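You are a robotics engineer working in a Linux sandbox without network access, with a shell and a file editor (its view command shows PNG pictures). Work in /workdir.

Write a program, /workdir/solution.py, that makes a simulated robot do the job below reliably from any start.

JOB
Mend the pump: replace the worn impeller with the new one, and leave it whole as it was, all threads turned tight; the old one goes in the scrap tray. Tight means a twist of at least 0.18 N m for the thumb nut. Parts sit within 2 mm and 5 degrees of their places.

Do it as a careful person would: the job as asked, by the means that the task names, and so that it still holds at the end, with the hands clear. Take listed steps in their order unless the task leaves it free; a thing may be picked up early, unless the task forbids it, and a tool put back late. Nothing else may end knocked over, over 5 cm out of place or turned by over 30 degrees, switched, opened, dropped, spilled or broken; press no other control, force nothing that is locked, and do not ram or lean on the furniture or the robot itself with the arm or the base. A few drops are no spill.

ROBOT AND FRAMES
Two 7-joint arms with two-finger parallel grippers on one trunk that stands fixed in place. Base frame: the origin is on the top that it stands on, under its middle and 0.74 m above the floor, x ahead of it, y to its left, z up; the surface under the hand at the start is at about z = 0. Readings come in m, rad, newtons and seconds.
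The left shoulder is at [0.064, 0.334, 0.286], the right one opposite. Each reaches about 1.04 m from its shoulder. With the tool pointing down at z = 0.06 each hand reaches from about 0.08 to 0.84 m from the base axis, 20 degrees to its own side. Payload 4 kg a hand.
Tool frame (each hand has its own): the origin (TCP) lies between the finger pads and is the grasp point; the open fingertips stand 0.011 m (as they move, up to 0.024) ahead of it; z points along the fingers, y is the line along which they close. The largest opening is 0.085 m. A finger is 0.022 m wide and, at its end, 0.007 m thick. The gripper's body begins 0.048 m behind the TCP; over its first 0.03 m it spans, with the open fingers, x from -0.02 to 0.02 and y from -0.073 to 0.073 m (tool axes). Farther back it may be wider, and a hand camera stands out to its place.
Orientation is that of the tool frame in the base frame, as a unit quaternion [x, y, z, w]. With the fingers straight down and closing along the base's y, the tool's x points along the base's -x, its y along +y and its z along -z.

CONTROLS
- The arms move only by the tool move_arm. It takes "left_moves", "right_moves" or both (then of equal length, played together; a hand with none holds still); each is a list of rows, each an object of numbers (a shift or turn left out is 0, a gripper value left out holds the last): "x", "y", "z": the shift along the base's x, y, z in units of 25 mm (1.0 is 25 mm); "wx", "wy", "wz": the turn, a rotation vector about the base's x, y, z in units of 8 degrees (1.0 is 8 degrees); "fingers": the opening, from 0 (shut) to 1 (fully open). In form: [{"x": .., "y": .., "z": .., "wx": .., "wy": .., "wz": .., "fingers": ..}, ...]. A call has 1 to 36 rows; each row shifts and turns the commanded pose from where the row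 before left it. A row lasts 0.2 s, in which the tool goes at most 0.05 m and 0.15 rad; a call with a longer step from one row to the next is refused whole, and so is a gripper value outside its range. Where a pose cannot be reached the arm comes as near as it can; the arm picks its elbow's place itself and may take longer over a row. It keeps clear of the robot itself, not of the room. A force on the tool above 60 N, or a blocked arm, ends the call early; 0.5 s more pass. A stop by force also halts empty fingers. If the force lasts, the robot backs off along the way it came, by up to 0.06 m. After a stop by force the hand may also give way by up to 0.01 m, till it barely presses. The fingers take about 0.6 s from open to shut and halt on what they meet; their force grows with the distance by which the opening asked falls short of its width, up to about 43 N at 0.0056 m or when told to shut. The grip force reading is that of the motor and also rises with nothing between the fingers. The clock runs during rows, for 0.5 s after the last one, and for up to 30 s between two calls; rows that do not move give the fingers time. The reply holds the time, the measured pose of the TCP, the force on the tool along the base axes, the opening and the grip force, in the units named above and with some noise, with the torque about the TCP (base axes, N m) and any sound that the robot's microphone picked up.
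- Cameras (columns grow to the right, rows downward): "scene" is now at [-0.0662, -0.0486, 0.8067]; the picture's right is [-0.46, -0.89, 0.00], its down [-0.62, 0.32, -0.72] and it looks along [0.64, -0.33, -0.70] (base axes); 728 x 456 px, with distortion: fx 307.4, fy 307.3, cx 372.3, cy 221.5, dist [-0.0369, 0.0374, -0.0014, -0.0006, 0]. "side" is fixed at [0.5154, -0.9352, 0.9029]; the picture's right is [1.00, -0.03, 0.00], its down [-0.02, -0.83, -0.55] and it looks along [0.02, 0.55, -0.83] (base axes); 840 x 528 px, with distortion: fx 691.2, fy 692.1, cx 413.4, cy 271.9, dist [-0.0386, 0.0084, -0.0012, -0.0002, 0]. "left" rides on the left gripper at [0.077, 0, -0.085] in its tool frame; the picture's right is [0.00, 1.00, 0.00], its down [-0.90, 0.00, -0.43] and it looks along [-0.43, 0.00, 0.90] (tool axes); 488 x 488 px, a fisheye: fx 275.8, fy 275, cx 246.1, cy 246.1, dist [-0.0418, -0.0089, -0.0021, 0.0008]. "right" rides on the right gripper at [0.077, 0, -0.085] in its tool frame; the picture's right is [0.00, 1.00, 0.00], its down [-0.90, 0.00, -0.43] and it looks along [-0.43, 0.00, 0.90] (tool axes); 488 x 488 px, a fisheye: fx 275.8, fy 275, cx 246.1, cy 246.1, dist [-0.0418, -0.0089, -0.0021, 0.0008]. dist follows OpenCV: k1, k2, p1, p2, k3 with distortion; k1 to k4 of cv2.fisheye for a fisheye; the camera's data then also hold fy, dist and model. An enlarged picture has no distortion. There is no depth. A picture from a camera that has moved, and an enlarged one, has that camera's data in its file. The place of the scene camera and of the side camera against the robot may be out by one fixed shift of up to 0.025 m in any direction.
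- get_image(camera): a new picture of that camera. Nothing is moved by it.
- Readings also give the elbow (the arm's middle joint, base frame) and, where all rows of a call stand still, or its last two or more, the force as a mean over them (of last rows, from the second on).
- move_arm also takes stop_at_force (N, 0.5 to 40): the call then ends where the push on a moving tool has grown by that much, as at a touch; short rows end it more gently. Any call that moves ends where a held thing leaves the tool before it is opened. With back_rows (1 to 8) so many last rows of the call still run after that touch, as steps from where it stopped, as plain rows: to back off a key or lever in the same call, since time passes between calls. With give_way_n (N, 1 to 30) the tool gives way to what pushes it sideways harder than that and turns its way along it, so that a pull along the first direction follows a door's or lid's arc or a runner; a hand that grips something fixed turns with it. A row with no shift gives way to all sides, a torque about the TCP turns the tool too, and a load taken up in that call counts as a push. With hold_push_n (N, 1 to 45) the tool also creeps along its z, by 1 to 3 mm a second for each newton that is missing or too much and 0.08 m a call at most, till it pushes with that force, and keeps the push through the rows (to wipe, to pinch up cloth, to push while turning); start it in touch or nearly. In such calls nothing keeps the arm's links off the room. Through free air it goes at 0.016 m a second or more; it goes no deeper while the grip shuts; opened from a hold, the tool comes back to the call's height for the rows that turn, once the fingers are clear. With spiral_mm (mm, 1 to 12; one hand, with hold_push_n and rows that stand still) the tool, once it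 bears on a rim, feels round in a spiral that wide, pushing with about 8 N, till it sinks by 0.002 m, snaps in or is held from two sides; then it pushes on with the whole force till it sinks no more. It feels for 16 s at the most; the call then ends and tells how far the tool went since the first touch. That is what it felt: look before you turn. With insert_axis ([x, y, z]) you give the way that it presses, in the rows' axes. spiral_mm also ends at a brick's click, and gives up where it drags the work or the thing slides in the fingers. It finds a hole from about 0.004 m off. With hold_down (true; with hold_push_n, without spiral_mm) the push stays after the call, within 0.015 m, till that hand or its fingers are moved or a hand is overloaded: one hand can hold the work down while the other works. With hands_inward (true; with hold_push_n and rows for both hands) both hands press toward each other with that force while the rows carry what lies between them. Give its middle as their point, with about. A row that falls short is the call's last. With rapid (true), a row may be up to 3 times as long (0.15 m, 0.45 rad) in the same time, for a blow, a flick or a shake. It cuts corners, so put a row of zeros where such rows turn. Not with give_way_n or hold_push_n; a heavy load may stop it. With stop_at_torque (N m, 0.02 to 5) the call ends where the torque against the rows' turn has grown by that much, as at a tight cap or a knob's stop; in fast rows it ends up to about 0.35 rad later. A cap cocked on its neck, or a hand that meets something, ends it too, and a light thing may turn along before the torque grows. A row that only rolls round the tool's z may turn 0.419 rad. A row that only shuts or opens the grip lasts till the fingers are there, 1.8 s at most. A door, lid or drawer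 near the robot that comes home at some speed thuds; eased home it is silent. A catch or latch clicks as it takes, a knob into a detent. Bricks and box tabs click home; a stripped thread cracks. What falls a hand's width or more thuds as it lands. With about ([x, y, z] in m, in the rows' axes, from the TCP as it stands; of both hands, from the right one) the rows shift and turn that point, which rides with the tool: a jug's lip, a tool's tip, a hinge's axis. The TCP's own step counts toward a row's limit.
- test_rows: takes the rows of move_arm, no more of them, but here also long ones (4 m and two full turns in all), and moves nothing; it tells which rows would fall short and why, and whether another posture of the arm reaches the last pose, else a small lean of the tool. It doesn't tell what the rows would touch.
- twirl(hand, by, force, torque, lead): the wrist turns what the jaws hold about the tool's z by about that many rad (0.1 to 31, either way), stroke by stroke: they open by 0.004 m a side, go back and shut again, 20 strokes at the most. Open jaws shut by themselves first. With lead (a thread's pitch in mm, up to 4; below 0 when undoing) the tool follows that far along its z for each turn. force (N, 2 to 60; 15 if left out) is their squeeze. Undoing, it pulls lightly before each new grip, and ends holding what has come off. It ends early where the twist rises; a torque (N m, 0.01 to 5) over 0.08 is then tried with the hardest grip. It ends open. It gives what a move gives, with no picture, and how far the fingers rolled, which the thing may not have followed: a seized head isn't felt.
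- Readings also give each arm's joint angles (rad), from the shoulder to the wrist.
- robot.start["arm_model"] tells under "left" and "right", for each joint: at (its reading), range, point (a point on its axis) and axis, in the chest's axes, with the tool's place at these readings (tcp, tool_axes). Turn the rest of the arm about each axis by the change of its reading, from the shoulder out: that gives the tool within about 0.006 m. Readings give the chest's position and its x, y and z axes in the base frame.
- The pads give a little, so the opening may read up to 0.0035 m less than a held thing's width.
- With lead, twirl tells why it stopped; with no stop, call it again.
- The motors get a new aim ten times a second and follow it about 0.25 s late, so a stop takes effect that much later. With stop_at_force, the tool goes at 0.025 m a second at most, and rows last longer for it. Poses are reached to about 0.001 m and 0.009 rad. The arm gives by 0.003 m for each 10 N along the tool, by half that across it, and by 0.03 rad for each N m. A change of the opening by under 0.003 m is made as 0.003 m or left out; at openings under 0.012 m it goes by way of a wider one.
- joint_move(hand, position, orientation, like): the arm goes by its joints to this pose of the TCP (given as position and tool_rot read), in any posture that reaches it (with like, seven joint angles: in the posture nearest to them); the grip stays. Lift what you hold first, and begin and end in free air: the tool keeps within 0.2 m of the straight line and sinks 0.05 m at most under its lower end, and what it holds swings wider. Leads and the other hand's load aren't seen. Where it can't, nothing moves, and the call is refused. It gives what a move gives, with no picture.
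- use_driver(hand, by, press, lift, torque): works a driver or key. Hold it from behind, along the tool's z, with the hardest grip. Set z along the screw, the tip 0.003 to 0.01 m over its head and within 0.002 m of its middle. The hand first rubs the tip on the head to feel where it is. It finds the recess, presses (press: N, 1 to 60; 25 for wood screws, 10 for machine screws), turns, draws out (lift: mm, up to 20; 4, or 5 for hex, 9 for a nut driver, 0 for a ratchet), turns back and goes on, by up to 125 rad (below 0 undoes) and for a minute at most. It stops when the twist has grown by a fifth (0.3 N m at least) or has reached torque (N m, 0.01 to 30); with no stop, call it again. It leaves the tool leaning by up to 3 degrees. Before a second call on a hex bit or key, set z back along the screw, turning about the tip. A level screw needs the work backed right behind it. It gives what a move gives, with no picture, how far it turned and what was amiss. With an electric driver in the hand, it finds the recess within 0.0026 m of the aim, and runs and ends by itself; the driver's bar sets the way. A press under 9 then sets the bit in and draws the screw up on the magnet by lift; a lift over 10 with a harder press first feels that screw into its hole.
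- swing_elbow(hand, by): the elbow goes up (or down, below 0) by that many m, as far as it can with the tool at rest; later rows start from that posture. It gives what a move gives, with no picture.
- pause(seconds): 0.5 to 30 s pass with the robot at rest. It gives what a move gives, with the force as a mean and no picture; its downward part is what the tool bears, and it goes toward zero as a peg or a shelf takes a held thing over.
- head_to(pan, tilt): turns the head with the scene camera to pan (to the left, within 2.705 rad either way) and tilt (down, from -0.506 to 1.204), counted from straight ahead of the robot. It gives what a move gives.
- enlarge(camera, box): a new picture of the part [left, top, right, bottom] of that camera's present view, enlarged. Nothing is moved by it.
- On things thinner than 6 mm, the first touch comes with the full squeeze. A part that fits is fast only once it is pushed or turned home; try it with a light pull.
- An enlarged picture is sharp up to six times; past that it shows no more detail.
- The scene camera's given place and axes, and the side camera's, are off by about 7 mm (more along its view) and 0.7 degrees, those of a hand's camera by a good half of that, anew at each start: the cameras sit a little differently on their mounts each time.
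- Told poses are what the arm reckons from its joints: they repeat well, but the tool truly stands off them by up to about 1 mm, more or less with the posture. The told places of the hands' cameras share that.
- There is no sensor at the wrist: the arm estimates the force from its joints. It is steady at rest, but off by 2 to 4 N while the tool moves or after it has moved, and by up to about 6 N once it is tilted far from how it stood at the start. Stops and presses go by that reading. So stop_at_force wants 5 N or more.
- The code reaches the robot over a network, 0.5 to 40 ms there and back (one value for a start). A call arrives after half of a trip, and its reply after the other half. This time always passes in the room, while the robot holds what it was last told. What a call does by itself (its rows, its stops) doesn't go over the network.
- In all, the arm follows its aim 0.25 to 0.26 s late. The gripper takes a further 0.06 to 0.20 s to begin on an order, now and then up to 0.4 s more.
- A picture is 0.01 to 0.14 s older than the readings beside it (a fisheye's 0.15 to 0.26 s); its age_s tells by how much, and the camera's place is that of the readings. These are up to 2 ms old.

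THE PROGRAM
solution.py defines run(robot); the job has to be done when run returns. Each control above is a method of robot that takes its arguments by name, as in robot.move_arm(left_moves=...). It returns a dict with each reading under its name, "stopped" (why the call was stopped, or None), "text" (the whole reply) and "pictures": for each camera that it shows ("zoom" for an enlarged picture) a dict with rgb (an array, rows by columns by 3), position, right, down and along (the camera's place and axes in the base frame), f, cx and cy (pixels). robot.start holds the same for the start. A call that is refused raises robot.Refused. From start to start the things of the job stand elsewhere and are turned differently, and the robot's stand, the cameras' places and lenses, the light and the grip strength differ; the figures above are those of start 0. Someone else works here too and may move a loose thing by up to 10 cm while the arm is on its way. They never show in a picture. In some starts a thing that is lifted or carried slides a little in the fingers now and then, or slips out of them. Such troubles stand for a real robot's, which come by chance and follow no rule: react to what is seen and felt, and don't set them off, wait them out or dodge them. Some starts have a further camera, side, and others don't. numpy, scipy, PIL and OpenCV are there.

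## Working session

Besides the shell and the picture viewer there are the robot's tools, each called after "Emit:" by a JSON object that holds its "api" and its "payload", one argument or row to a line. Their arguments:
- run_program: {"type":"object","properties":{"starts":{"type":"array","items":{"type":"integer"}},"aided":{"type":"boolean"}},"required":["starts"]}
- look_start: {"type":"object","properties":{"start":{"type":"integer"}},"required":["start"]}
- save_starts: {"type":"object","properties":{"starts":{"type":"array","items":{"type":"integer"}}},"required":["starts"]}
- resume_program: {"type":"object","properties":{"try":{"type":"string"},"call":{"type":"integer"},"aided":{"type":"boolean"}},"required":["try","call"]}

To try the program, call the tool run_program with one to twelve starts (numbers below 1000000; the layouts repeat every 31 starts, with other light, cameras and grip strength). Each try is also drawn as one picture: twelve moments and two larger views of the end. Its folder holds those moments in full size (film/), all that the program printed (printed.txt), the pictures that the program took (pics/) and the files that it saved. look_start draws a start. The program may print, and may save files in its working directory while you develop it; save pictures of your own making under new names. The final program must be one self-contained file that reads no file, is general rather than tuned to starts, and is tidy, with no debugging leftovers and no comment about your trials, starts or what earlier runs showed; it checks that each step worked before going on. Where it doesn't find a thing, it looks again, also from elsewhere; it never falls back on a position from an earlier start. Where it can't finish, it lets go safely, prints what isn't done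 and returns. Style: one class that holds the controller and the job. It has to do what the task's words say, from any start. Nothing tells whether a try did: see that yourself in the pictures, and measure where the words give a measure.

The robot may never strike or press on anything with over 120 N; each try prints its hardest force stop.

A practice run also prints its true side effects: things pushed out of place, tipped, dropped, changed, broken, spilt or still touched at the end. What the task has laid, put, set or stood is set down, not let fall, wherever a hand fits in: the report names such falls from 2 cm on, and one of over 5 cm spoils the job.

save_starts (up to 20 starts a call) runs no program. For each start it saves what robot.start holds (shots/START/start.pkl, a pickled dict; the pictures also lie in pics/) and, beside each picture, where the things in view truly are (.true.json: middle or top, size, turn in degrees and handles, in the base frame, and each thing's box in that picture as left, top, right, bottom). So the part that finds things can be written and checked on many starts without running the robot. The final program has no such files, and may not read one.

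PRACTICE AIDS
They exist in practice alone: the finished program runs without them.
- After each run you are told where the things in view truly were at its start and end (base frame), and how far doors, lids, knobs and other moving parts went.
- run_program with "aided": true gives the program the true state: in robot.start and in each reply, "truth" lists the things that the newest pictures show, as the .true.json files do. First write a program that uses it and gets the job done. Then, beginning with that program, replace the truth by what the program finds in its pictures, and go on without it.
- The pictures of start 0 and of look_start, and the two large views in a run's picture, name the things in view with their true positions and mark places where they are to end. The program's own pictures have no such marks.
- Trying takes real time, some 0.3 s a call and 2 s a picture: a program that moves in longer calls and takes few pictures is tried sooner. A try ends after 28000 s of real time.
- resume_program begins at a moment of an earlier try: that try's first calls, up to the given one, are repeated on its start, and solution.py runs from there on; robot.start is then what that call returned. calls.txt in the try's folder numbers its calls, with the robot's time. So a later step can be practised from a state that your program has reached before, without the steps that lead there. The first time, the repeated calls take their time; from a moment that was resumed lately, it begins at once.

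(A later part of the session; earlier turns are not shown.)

```bash
cd /workdir && cat src/a_geom.py src/b_parts.py
```

```text
from contextlib import suppress
from functools import lru_cache
from itertools import product

import cv2
import numpy as np
from scipy.spatial import ConvexHull
from scipy.spatial.transform import Rotation

MM = 0.001
CELL = 4 * MM
UP = np.array([0.0, 0.0, 1.0])
DOWN = np.diag([-1.0, 1.0, -1.0])


# ---------------------------------------------------------------- frames

def turn(vector):
    """The rotation matrix of a rotation vector."""
    return Rotation.from_rotvec(np.asarray(vector, float)).as_matrix()


def turn_of(matrix):
    """The rotation vector of a rotation matrix."""
    return Rotation.from_matrix(matrix).as_rotvec()


def frame(place=(0, 0, 0), axes=np.eye(3)):
    pose = np.eye(4)
    pose[:3, :3], pose[:3, 3] = axes, place
    return pose


def level(place, yaw=0.0):
    return frame(place, turn(UP * yaw))


def apply(pose, points):
    return np.asarray(points, float) @ pose[:3, :3].T + pose[:3, 3]


def inverse(pose):
    return frame(-pose[:3, :3].T @ pose[:3, 3], pose[:3, :3].T)


def shifted(pose, by):
    return frame(pose[:3, 3] + by, pose[:3, :3])


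def yaw_of(pose):
    return np.arctan2(pose[1, 0] - pose[0, 1], pose[0, 0] + pose[1, 1])


def heading(tool):
    """The yaw of a tool that points more or less down."""
    return yaw_of(tool @ frame(axes=DOWN))


def pointing_down(place, yaw, lean=0.0):
    """A tool pose; a positive lean raises the camera's side."""
    return frame(place, turn(UP * yaw) @ DOWN @ turn([0, lean, 0]))


def between(start, end):
    """The shift and the rotation vector that lead from one pose to another."""
    return (end - start)[:3, 3], turn_of(end[:3, :3] @ start[:3, :3].T)


def row_of(shift, turning):
    """A row for move_arm from a shift in m and a rotation vector in rad."""
    return dict(zip(("x", "y", "z", "wx", "wy", "wz"), np.r_[shift / 0.025, turning / np.radians(8)].tolist()))


def swing(start, end):
    """The shortest rotation that takes one direction to another."""
    axis = np.cross(start, end)
    return turn(unit(axis) * np.arctan2(norm(axis), start @ end))


def tilt_of(pose):
    return np.arccos(np.clip(pose[2, 2], -1, 1))


def wrap(angle):
    return (angle + np.pi) % (2 * np.pi) - np.pi


def unit(vectors):
    return vectors / (np.linalg.norm(vectors, axis=-1, keepdims=True) + 1e-12)


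def norm(vector):
    return float(np.linalg.norm(vector))


def best(results):
    """Of results that begin with their score, the one that scores highest."""
    return max(results, key=lambda result: result[0])


# ---------------------------------------------------------------- solids

def solid(points, colour, marks=True):
    """A convex solid from corner points in mm; `marks` tells whether its edges are fit to measure by."""
    points = np.asarray(points, float) * MM
    hull = ConvexHull(points)
    planes = hull.equations
    face, corner = np.indices(hull.neighbors.shape).reshape(2, -1)
    other = hull.neighbors.ravel()
    real = (face < other) & ((planes[face, :3] * planes[other, :3]).sum(1) < 0.99999)
    face, corner, other = face[real], corner[real], other[real]
    middle = (points.min(0) + points.max(0)) / 2
    return dict(points=points, colour=colour, marks=marks, middle=middle,
                radius=np.linalg.norm(points - middle, axis=1).max(),
                planes=np.unique(planes.round(7), axis=0),
                ends=np.c_[hull.simplices[face, (corner + 1) % 3], hull.simplices[face, (corner + 2) % 3]],
                sides=np.stack([planes[face, :3], planes[other, :3]], 1))


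def block(x, y, z):
    return np.array([(i, j, k) for i in x for j in y for k in z], float)


def drum(*rings, at=(0, 0), sides=40):
    """Corner points of a round body given as (radius, height) rings."""
    angle = np.arange(sides) * 2 * np.pi / sides
    grow = 2 / (1 + np.cos(np.pi / sides))
    return np.vstack([np.c_[at[0] + r * grow * np.cos(angle), at[1] + r * grow * np.sin(angle), np.full(sides, z)]
                      for r, z in rings])


def spun(points, degrees):
    return points @ turn(UP * np.radians(degrees)).T


def cast(origin, rays, bodies):
    """For each ray the distance, colour, normal and body index of the first of (solids, pose) that it meets."""
    depth = np.full(len(rays), np.inf)
    colour, normal = np.zeros((2, len(rays), 3))
    owner = np.full(len(rays), -1)
    for index, (solids, pose) in enumerate(bodies):
        start, ways = apply(inverse(pose), origin), rays @ pose[:3, :3]
        for part in solids:
            to = part["middle"] - start
            near = np.flatnonzero(to @ to - (ways @ to) ** 2 < part["radius"] ** 2)
            if not len(near):
                continue
            rate = ways[near] @ part["planes"][:, :3].T
            reach = -(part["planes"][:, :3] @ start + part["planes"][:, 3]) / np.where(rate == 0, 1e-12, rate)
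            entries = np.where(rate < 0, reach, -np.inf)
            entry = entries.max(1)
            hit = (entry > 0) & (entry < np.where(rate >= 0, reach, np.inf).min(1)) & (entry < depth[near])
            near = near[hit]
            depth[near], colour[near], owner[near] = entry[hit], part["colour"], index
            normal[near] = part["planes"][entries[hit].argmax(1), :3] @ pose[:3, :3].T
    return depth, colour, normal, owner


def distance(points, bodies):
    """For each point a lower bound of its distance from the bodies (below 0 inside)."""
    gap = np.full(len(points), np.inf)
    for solids, pose in bodies:
        local = apply(inverse(pose), points)
        for part in solids:
            gap = np.minimum(gap, (local @ part["planes"][:, :3].T + part["planes"][:, 3]).max(1))
    return gap


def joined(bodies):
    """The solids of several (solids, pose) as one body."""
    return [solid(apply(pose, part["points"]) / MM, part["colour"], part["marks"])
            for solids, pose in bodies for part in solids]


def corners(solids):
    return np.vstack([part["points"] for part in solids])


def lowest(solids, pose):
    return apply(pose, corners(solids))[:, 2].min()


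def skin(solids):
    """Points along all edges of a body."""
    return np.vstack([np.linspace(*part["points"][part["ends"].T], 9).reshape(-1, 3) for part in solids])


# ---------------------------------------------------------------- pictures

def picture(data, mount=np.eye(4), own=(), light=1.0):
    """A camera's picture, evened out for the light, with its corrected pose and the robot's own bodies in view."""
    axes = Rotation.from_matrix(np.array([data["right"], data["down"], data["along"]], float).T).as_matrix()
    told = frame(data["position"], axes)
    return dict(rgb=(data["rgb"] / light).astype(np.float32), told=told, pose=told @ mount, own=list(own),
                focal=np.array([data["f"], data.get("fy", data["f"])]), centre=np.array([data["cx"], data["cy"]]),
                dist=np.array(data.get("dist", np.zeros(5)), float), fisheye=data.get("model") == "fisheye")


def project(pic, points):
    local = apply(inverse(pic["pose"]), np.reshape(points, (-1, 3)))
    k = pic["dist"]
    if pic["fisheye"]:
        radius = np.hypot(local[:, 0], local[:, 1]) + 1e-12
        angle = np.arctan2(radius, local[:, 2])
        bent = angle * np.polyval([*k[3::-1], 1], np.minimum(angle, 1.5) ** 2)
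        flat = local[:, :2] * (bent / radius)[:, None]
    else:
        flat = np.clip(local[:, :2] / np.maximum(local[:, 2:], 1e-6), -9, 9)
        x, y = flat.T
        rr = x * x + y * y
        flat = (flat * np.polyval([k[4], k[1], k[0], 1], np.minimum(rr, 3))[:, None]
                + np.c_[2 * k[2] * x * y + k[3] * (rr + 2 * x * x), 2 * k[3] * x * y + k[2] * (rr + 2 * y * y)])
    return flat * pic["focal"] + pic["centre"]


def rays_of(pic, pixels):
    flat = (np.reshape(pixels, (-1, 2)) - pic["centre"]) / pic["focal"]
    if pic["fisheye"]:
        bent = np.linalg.norm(flat, axis=1) + 1e-12
        angle = bent
        for _ in range(8):
            angle = bent / np.polyval([*pic["dist"][3::-1], 1], np.minimum(angle, 1.5) ** 2)
        local = np.c_[flat * (np.sin(angle) / bent)[:, None], np.cos(angle)]
    else:
        flat = cv2.undistortPoints(flat[:, None], np.eye(3), pic["dist"])[:, 0]
        local = unit(np.c_[flat, np.ones(len(flat))])
    return local @ pic["pose"][:3, :3].T


def inside(pic, pixels, margin=2):
    height, width = pic["rgb"].shape[:2]
    within = ((pixels >= margin) & (pixels <= [width - 1 - margin, height - 1 - margin])).all(-1)
    if pic["fisheye"]:
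        within &= np.linalg.norm(pixels - pic["centre"], axis=-1) < 0.56 * width - margin
    return within


def sample(image, pixels):
    pixels = np.asarray(pixels, np.float32)
    return cv2.remap(image, pixels[..., 0], pixels[..., 1], cv2.INTER_LINEAR, borderMode=cv2.BORDER_REPLICATE)


def pixel_size(pic, point):
    return norm(point - pic["pose"][:3, 3]) / pic["focal"][0]


# ---------------------------------------------------------------- fitting a model's edges to pictures

def outline(pic, solids, pose, others, ground):
    """Points on the edges that a body shows in a picture, with their normals and the colour step across them."""
    eye = pic["pose"][:3, 3]
    local_eye = apply(inverse(pose), eye)
    size = pixel_size(pic, apply(pose, solids[0]["middle"]))
    points, ways = [], []
    for part in solids:
        if not part["marks"]:
            continue
        a, b = part["points"][part["ends"].T]
        facing = (part["sides"] * (local_eye - a)[:, None]).sum(2) > 0
        crease = (part["sides"][:, 0] * part["sides"][:, 1]).sum(1) < 0.8
        shown = np.flatnonzero((facing[:, 0] != facing[:, 1]) | (facing.all(1) & crease))
        counts = np.ceil(np.linalg.norm(b - a, axis=1)[shown] / (5 * size)).astype(int)
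        edge = np.repeat(shown, counts)
        share = (np.arange(len(edge)) - np.repeat(np.cumsum(counts) - counts, counts) + 0.5) / np.repeat(counts, counts)
        points.append(a[edge] + share[:, None] * (b - a)[edge])
        ways.append(unit(b - a)[edge])
    points, ways = apply(pose, np.vstack(points)), np.vstack(ways) @ pose[:3, :3].T
    pixels = project(pic, points)
    along = project(pic, points + ways * size) - pixels
    keep = inside(pic, pixels, 4) & (np.linalg.norm(along, axis=1) > 0.15)
    bodies = [(solids, pose), *others, *pic["own"]]
    depth = cast(eye, unit(points - eye), bodies)[0]
    keep &= depth > np.linalg.norm(points - eye, axis=1) - 0.25 * MM
    points, pixels, across = points[keep], pixels[keep], unit(along[keep]) @ [[0, 1], [-1, 0]]
    if not len(points):
        return points, pixels, across, np.zeros((0, 3))
    near, far = (cast(eye, rays_of(pic, pixels + side * across), bodies) for side in (-1.2, 1.2))
    for hit in (near, far):
        hit[1][hit[3] < 0] = ground
    step = np.log(far[1] + 15) - np.log(near[1] + 15)
    jump = np.abs(np.minimum(near[0], 9) - np.minimum(far[0], 9)) > 4 * MM + 6 * size
    keep = (np.linalg.norm(step, axis=1) > 0.1) | ((near[2] * far[2]).sum(1) < 0.8) | jump
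    return points[keep], pixels[keep], across[keep], step[keep]


def edge_offsets(pic, pixels, across, step, reach):
    """How far along its normal each outline point has to go to the best edge within `reach` px, and its weight."""
    span = np.arange(-int(reach) - 2, int(reach) + 3)
    line = pixels[:, None] + span[None, :, None] * across[:, None]
    along = across @ [[0, 1], [-1, 0]]
    profile = sum(sample(pic["rgb"], line + side * along[:, None]) for side in (-2, -1, 0, 1, 2)) / 5
    slope = profile[:, 2:] - profile[:, :-2]
    strength = np.linalg.norm(slope, axis=2)
    contrast = strength / np.sqrt(profile[:, 1:-1].mean(2) + 12)
    expected = np.linalg.norm(step, axis=1) > 0.25
    agree = (unit(slope) * unit(step)[:, None]).sum(2)
    merit = np.sqrt(contrast) * np.where(expected[:, None], np.clip(0.75 + agree, 0.3, 1), 1)
    merit *= np.exp(-0.7 * (span[1:-1] / reach) ** 2)
    peak = (strength[:, 1:-1] >= strength[:, :-2]) & (strength[:, 1:-1] > strength[:, 2:])
    edge = np.where(peak, merit[:, 1:-1], 0).argmax(1) + 1
    rows = np.arange(len(edge))
    low, mid, high = (strength[rows, edge + i] for i in (-1, 0, 1))
    offset = span[1:-1][edge] + np.clip(0.5 * (low - high) / (low - 2 * mid + high - 1e-6), -0.5, 0.5)
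    weight = np.clip((contrast[rows, edge] - 0.5) / 2.5, 0, 1) * peak.any(1) * np.where(expected, 1, 0.5)
    return offset, weight


def fit(solids, pose, pics, sigma, ground, others=(), reach=4 * MM, axes=np.eye(3), mount=None):
    """Fits a body's pose to its edges in the pictures.

    sigma: how far the pose may be off, along and about `axes`. With `mount`, the camera's mount is
    fitted as well, in place. Returns the share of the outline that lies on an edge, and the pose.
    """
    prior, moved = pose, np.zeros(12)
    spread = np.r_[sigma, [4 * MM] * 3, [0.008] * 3] if mount is not None else np.r_[sigma, [1e-9] * 6]
    share = 0.0
    for shrink in (1, 1, 0.6, 0.4, 0.25, 0.15, 0.1, 0):
        rows, gaps, weights, widths, sure = [], [], [], [], []
        for pic in pics:
            points, pixels, across, step = outline(pic, solids, pose, others, ground)
            if len(points) < 8:
                continue
            size = pixel_size(pic, points.mean(0))
            width = max(3.0, reach * shrink / size)
            offset, weight = edge_offsets(pic, pixels, across, step, width)
            pull = np.stack([((project(pic, points + d) - pixels) * across).sum(1) for d in np.eye(3) * 1e-5], 1) / 1e-5
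            seen, local_pull = apply(inverse(pic["pose"]), points), pull @ pic["pose"][:3, :3]
            rows.append(np.c_[pull @ axes, np.cross(points - pose[:3, 3], pull) @ axes,
                              -local_pull, -np.cross(seen, local_pull)])
            gaps.append(offset)
            weights.append(weight)
            widths.append(np.full(len(offset), width))
            sure.append((np.abs(offset) < max(1.2, 0.45 * MM / size)) & (weight > 0.04))
        if not rows:
            return 0.0, prior
        rows, gaps, weights, widths, sure = (np.concatenate(x) for x in (rows, gaps, weights, widths, sure))
        share = sure.sum() / max(len(sure), 25)
        change = np.zeros(12)
        for soft in (1.0, 0.6, 0.4, 0.3, 0.25):
            trust = weights / (1 + ((gaps - rows @ change) / (soft * widths)) ** 2) ** 2 / (0.5 * widths) ** 2
            scaled = rows * spread
            change = spread * np.linalg.solve(scaled.T @ (scaled * trust[:, None]) + np.eye(12),
                                              scaled.T @ (gaps * trust) - moved / spread)
        moved += change
        pose = frame(pose[:3, 3] + axes @ change[:3], turn(axes @ change[3:6]) @ pose[:3, :3])
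        if mount is not None:
            mount[:] = mount @ frame(change[6:9], turn(change[9:]))
            for pic in pics:
                pic["pose"] = pic["told"] @ mount
    return share, pose


# ---------------------------------------------------------------- searching a picture for a model
< truncated lines 354-402 >
...iew and not hidden by known bodies."""
    eye, flat = pic["pose"][:3, 3], points.reshape(-1, 3)
    pixels = project(pic, flat)
    shown = inside(pic, pixels) & (cast(eye, unit(flat - eye), [*others, *pic["own"]])[3] < 0)
    return sample(pic["rgb"], pixels.reshape(*points.shape[:2], 2)), shown.reshape(points.shape[:2])


def heights_of(bodies, points):
    """The height of the bodies' upper surface at a grid of points; nan beside them."""
    eye = points.mean((0, 1)) + 50 * UP
    rays = unit(points.reshape(-1, 3) - eye)
    depth = cast(eye, rays, bodies)[0]
    return np.where(np.isfinite(depth), eye[2] + rays[:, 2] * depth, np.nan).reshape(points.shape[:2])


def gaps_to(taken):
    """For each cell of a map, its distance from the nearest taken cell."""
    return cv2.distanceTransform((~taken).astype(np.uint8), cv2.DIST_L2, 5) * CELL


def light_on(pic, solids, pose):
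    """How much brighter than its model a body shows in a picture, for red, green and blue."""
    eye, points = pic["pose"][:3, 3], grid(pose[:3, 3], 0.004, 40)
    seen, shown = colours_at(pic, points, [])
    _, colour, normal, _ = cast(eye, unit(points[shown] - eye), [(solids, pose)])
    lit = (normal[:, 2] > 0.7) & (colour.mean(1) > 100)
    return np.median(seen[shown][lit] / colour[lit], 0)


def by_colour(patch, shown, colour, mask):
    """How well a rendering's colours match a patch of a picture, in any light, for each shift between them."""
    patch, model, mask = tones(np.where(shown[..., None], patch, 120)), tones(colour), mask.astype(np.float32)
    brighter = cv2.matchTemplate(patch[..., 0].copy(), mask, cv2.TM_CCORR) - (model[..., 0] * mask).sum()
    error = cv2.matchTemplate(patch, model, cv2.TM_SQDIFF, mask=mask) - 0.9 * brighter ** 2 / mask.sum()
    return 1 - error / (model[mask > 0].var(0).sum() * mask.sum())


def by_shape(patch, shown, _, mask):
    """How far a rendering's silhouette overlaps a patch of evidence, for each shift between them."""
    patch, mask = np.where(shown, patch, 0.3).astype(np.float32), mask.astype(np.float32)
    about = cv2.dilate(mask, cv2.getStructuringElement(cv2.MORPH_ELLIPSE, (13, 13))) - mask
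    within, beside = (cv2.matchTemplate(patch, shape, cv2.TM_CCORR) for shape in (mask, about))
    return within / (mask.sum() + beside)


def search(solids, rests, pic, middle, radius, compare, least=-np.inf):
    """Slides renderings of a body in its resting poses over a picture; returns (score, pose), best first.

    A spot where a pose scores under `least` is given up.
    """
    eye, points = pic["pose"][:3, 3], np.vstack([apply(rest, corners(solids)) for rest in rests])
    extent = np.linalg.norm(points[:, :2], axis=1).max()
    cell, stride = extent / 13, max(0.05, 0.4 * extent)
    half, slide, found = 20, int(stride / cell) + 1, []
    for spot in grid(np.r_[middle[:2], 0], 2 * stride, int(radius / stride / 2 + 0.5)).reshape(-1, 3):
        centre = spot + UP * (points[:, 2].min() + points[:, 2].max()) / 2
        if norm((spot - middle)[:2]) > radius + stride:
            continue
        patch, shown = colours_at(pic, grid(centre, cell, half + slide), [])
        if shown[half:-half, half:-half].mean() < 0.05:
            continue
        rays = unit(grid(centre, cell, half).reshape(-1, 3) - eye)
        for rest in rests:
            _, colour, normal, owner = cast(eye, rays, [(solids, shifted(rest, spot))])
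            mask = (owner == 0).reshape(2 * half + 1, -1)
            colour = np.where(mask[..., None], (colour * (0.75 + 0.25 * normal[:, 2:])).reshape(*mask.shape, 3), 120)
            score = compare(patch, shown, colour, mask)
            top = np.unravel_index(score.argmax(), score.shape)
            if score[top] < least:
                break
            found.append((float(score[top]), shifted(rest, spot + np.r_[np.array(top) - slide, 0] * cell)))
    return sorted(found, key=lambda hit: -hit[0])


def apart(hits, gap):
    """The best hit of each place."""
    kept = []
    for score, pose in hits:
        if all(norm((pose - other)[:2, 3]) > gap for _, other in kept):
            kept.append((score, pose))
    return kept


# ---------------------------------------------------------------- the things of the job (mm)
# The pump's frame has its origin on the table under the shaft, x along the board and y along the outlet.

WOOD, BLACK, GREY, RED = (143, 117, 81), (43, 41, 39), (133, 132, 130), (144, 45, 34)
CREAM, BROWN, STEEL, HOLE = (169, 165, 152), (112, 72, 38), (150, 148, 145), (22, 22, 22)
BRASS = (190, 140, 25)
STUDS = ((-50, -13.4), (50, -13.4))


def pump_solids():
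    parts = [solid(block((-85, 85), (-55, 55), (0, 16)), WOOD),
             solid(block((-21, 21), (-51, -20), (19, 51)), (168, 157, 118)),
             solid(block((-32, 32), (-22, 22), (16, 50)), (60, 57, 54), marks=False),
             solid(drum((34, 66), (34, 72)), BLACK),
             solid(drum((30, 72), (30, 75)), RED),
             solid(drum((26, 74), (26, 75.05)), HOLE),
             solid(drum((25, 74), (25, 79)), BLACK, marks=False),
             solid(drum((6, 78), (6, 80), sides=20), STEEL),
             solid(drum((2.5, 78), (2.5, 93.2), (1.7, 94), sides=16), STEEL)]
    for x, y in STUDS:
        parts += [solid(block((0.64 * x, 0.98 * x), (-30, 30), (16, 49)), WOOD),
                  solid(block((0, x), (y - 7, y + 7), (66, 72)), BLACK),
                  solid(drum((7.5, 66), (7.5, 75), at=(x, y), sides=20), BLACK),
                  solid(drum((3, 74), (3, 122), (2, 123), at=(x, y), sides=16), STEEL)]
    return parts


def housing_solids():
    parts = [solid(drum((29.1, 0), (29.1, 34)), GREY),
             solid(drum((14, 30), (14, 64)), GREY),
             solid(drum((15, 56), (15, 60)), GREY),
             solid(drum((11.5, 60), (11.5, 64.05)), HOLE),
             solid(drum((26, -0.05), (26, 4)), (95, 95, 95)),
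             solid(drum((10.5, 20), (10.5, 61), at=(0, -17), sides=24) @ turn([-np.pi / 2, 0, 0]).T, GREY)]
    for x, y in STUDS:
        parts += [solid(drum((7.5, 0), (7.5, 34), at=(x, y), sides=24), GREY),
                  solid(drum((3.5, -0.05), (3.5, 34.05), at=(x, y), sides=16), HOLE),
                  solid(spun(block((0.5 * x, 0.94 * x), (-1.5, 1.5), (4, 33.9)), -0.3 * x), GREY)]
    return parts


def nut_solids():
    ridge = np.vstack([spun(block((-r, r), (0,), (3, 14)), angle) for r, angle in ((12.1, -15), (13, 0), (12.1, 15))])
    return ([solid(spun(ridge, angle), BLACK) for angle in range(0, 180, 30)]
            + [solid(drum((8, 0), (8, 3.5), sides=24), BRASS), solid(drum((3.2, -0.05), (3.2, 14.05), sides=12), HOLE)])


def impeller_solids(colour):
    return ([solid(drum((20, 0), (20, 3)), colour), solid(drum((7, 1), (7, 25), sides=24), colour)]
            + [solid(spun(block((-20, 20), (-1.2, 1.2), (1, 14.4)), angle), colour) for angle in (0, 90)])


def tray_solids():
    parts = [solid(block((-57, 57), (-42, 42), (0, 4)), RED, marks=False)]
    for thick, angle in product((0.1, 3), (0, 180)):
        parts += [solid(spun(wall, angle), RED, marks=thick < 1) for wall in
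                  (block((-56, 56), (44.5 - thick, 44.5), (0, 25)), block((59.5 - thick, 59.5), (-41, 41), (0, 25)))]
    return parts


def finger_reach(width):
    """How far the fingertips stand ahead of the TCP at this opening."""
    return 0.024 - 0.013 * (width / 0.085) ** 2


@lru_cache
def gripper_solids(width):
    """The gripper with its camera and wrist, in the tool frame."""
    half, tip = width / 2 / MM, finger_reach(width) / MM
    pad = block((-11.3, 11.3), (half, half + 7.8), (tip - 38, tip + 0.3))
    link = np.vstack([block((-8, 8), (half + 5, half + 11), (tip - 12,)),
                      block((-15, 15), (half + 1, half + 30), (tip - 48,)),
                      block((-15, 15), (40, 58 + 0.35 * half), (-80,))])
    knuckle = np.vstack([block((-20, 20), (half + 1, half + 14), (tip - 41,)), block((-20, 20), (5, 20), (-80,))])
    shapes = [spun(shape, angle) for shape in (pad, link, knuckle) for angle in (0, 180)]
    shapes += [np.vstack([block((-20, 20), (-38, 38), (-48,)), drum((40, -110), (48, -300), sides=12)]),
               block((40, 105), (-22, 22), (-125, -89)), block((-62, -30), (-20, 20), (-130, -83)),
               block((-65, 85), (-50, 50), (-185, -130))]
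    return [solid(shape, BLACK, marks=False) for shape in shapes]


@lru_cache
def gripper_points(width):
    """Points along the gripper's edges and all over the side of it that faces ahead, in the tool frame."""
    points = grid(np.zeros(3), 5 * MM, 22)
    points[..., 2] = heights_of([(gripper_solids(width), np.eye(4))], points)
    return np.vstack([points[np.isfinite(points[..., 2])], skin(gripper_solids(width))])


def resting(solids, tilt, side, yaws):
    """The poses of a body that lies on the table, tilted by so many degrees with that side of it on top."""
    up = spun(turn([0, np.radians(tilt), 0]) @ UP, side)
    axes = swing(up, UP) if tilt < 180 else DOWN
    points = corners(solids) @ axes.T
    middle = axes @ UP * corners(solids)[:, 2].max() / 2
    return [level((0, 0, 0), yaw) @ frame(-np.r_[middle[:2], points[:, 2].min()], axes) for yaw in np.radians(yaws)]


def part(solids, yaws, seat=(0, 0, 0), grip=0, holds=((0, 0, 0),), spins=(0,), tipped=(), waist=0):
    """What is known of a thing.

    yaws: those to search for; seat: its place on the pump; grip: the TCP's height over its foot;
    holds: its round stretches (from, to, width), the usual one first; spins: turns about its axis that a
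    fit starts from; tipped: (tilt, side) of the ways in which it may lie on the table after a fall;
    waist: the height about which it looks much the same when it is turned over.
    """
    points, sides = corners(solids), range(0, 360, 30) if len(yaws) > 1 else (0,)
    return dict(solids=solids, seat=level(np.array(seat) * MM), grip=grip * MM, holds=np.array(holds) * MM,
                width=holds[0][2] * MM, spins=np.radians(spins), upright=resting(solids, 0, 0, yaws),
                tipped=[pose for tilt, side in tipped
                        for pose in resting(solids, tilt, side, range(0, 360, 20) if tilt < 180 else yaws)],
                propped=[pose for tilt, side in product(range(25, 180, 26), sides)
                         for pose in resting(solids, tilt, side, range(0, 360, 20))],
                turned_over=frame(UP * 2 * waist * MM, DOWN), height=points[:, 2].max(),
                radius=np.linalg.norm(points[:, :2], axis=1).max())


NUTS = ("first nut", "second nut")
PARTS = {"pump": part(pump_solids(), range(0, 360, 20)),
         "tray": part(tray_solids(), range(0, 180, 15)),
         "housing": part(housing_solids(), range(0, 360, 15), (0, 0, 75), 60, ((38, 64, 28), (2, 32, 58)),
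                         (0, 8, -8),
                         tipped=((128, -39), (128, -141), (90, -33), (90, -147), (90, 90), (117, 90), (145, 30),
                                 (145, 150), (180, 0)), waist=17),
         **{name: part(impeller_solids(colour), (0,), (0, 0, 80), 39.5, ((15, 25, 14), (0, 3, 40)), (0, 30, 60),
                       tipped=((127, 45), (90, 0), (180, 0)), waist=7)
            for name, colour in (("worn impeller", BROWN), ("new impeller", CREAM))},
         **{name: part(nut_solids(), (0,), (*stud, 109), 24.8, ((3, 14, 25.5),), (0, 10, 20),
                       tipped=((90, 15), (180, 0)), waist=8.5)
            for name, stud in zip(NUTS, STUDS)}}
WHOLE = joined([(PARTS[name]["solids"], PARTS[name]["seat"] @ level((0, 0, 0), np.radians(15) * (name in NUTS)))
                for name in ("pump", "housing", *NUTS)])
PITCH = 1 * MM
THREAD = 6 * MM
LOBE = np.radians(30)
ON_THE_FLAT = ("upright", "tipped")
LEANS = np.radians(np.arange(-36, 55, 9))


def middle_of(name, pose):
    return apply(pose, UP * PARTS[name]["height"] / 2)


def righting(axis):
    """The tool's lean that brings a held thing with this axis (in the tool frame) nearest to upright, and the rest."""
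    angle = np.arctan2(axis[0], -axis[2])
    lean = np.clip(angle, LEANS[0], LEANS[-1])
    return lean, abs(angle - lean)


def leaning_grasps(name, pose):
    """Ways to grip a thing however it lies, as (tool pose, width).

    First come those that hold well and from which the thing can be set down nearest to upright.
    """
    kind, axis = PARTS[name], pose[:3, 2]
    points = apply(pose, skin(kind["solids"]))
    yaws = np.arctan2(axis[1], axis[0]) + np.radians(range(0, 360, 20))
    offsets = np.array(list(product(range(-12, 13), (0,), range(0, 14)))) * MM
    found = []
    for (low, high, width), yaw, lean in product(kind["holds"], yaws, LEANS):
        axes = pointing_down((0, 0, 0), yaw, lean)[:3, :3]
        askew, (lean_after, rest) = abs(axis @ axes[:, 1]), righting(axis @ axes)
        if askew > 0.42:
            continue
        up_after = axes @ pointing_down((0, 0, 0), 0, lean_after)[2, :3]
        line, across = apply(pose, np.outer(np.linspace(low, high, 9), UP)), np.cross(axis, axes[:, 1]) * 3 * MM
        tips = line[4] + offsets @ axes.T
        touched = (np.vstack([line - across, line + across]) - tips[:, None]) @ axes
        covered = ((np.abs(touched[..., 0]) < 10.5 * MM) & (touched[..., 2] < -0.5 * MM)).mean(1)
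        free, free_after = (tips @ up - 11 * MM * abs(np.sin(tilt)) - (points @ up).min()
                            for up, tilt in ((UP, lean), (up_after, lean_after)))
        merit = (covered + 20 * np.minimum(offsets[:, 2], 7 * MM) - 10 * np.abs(offsets[:, 0]) - 8 * askew ** 2
                 + 150 * np.minimum(free_after - MM / 2, 0) - 3 * max(rest, 0.3) - 0.3 * (abs(lean) + abs(lean_after)))
        local = (points - line[4]) @ axes
        beside = local[np.abs(np.abs(local[:, 1]) - width / 2 - 8 * MM) < 6.5 * MM] - offsets[:, None]
        blocked = ((np.abs(beside[..., 0]) < 12 * MM) & (beside[..., 2] < MM / 2)).any(1)
        usable = np.flatnonzero((covered > 0.35) & (free > MM) & (free_after > -3 * MM) & ~blocked)
        chosen = []
        for i in usable[np.argsort(-merit[usable])]:
            if all(norm(offsets[i] - offsets[other]) > 3.5 * MM for other in chosen):
                chosen.append(i)
        found += [(merit[i], frame(tips[i] - axes[:, 2] * finger_reach(width), axes), width) for i in chosen]
    return [(grasp, width) for _, grasp, width in sorted(found, key=lambda option: -option[0])]


def squared(name, pose):
    """How a thing at this pose in the tool frame sits once the pads have squared it up between them."""
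    middle, axis = middle_of(name, pose), pose[:3, 2]
    return frame(middle * [1, 0, 1], swing(axis, unit(axis * [1, 0, 1]))) @ shifted(pose, -middle)


def settled(name, pose, floor):
    """The pose in which a thing comes to rest that is let go like this, just above a floor."""
    if tilt_of(pose) < 0.8:
        return frame(np.r_[middle_of(name, pose)[:2], floor], swing(pose[:3, 2], UP) @ pose[:3, :3])
    return shifted(pose, UP * (floor - lowest(PARTS[name]["solids"], pose)))
```

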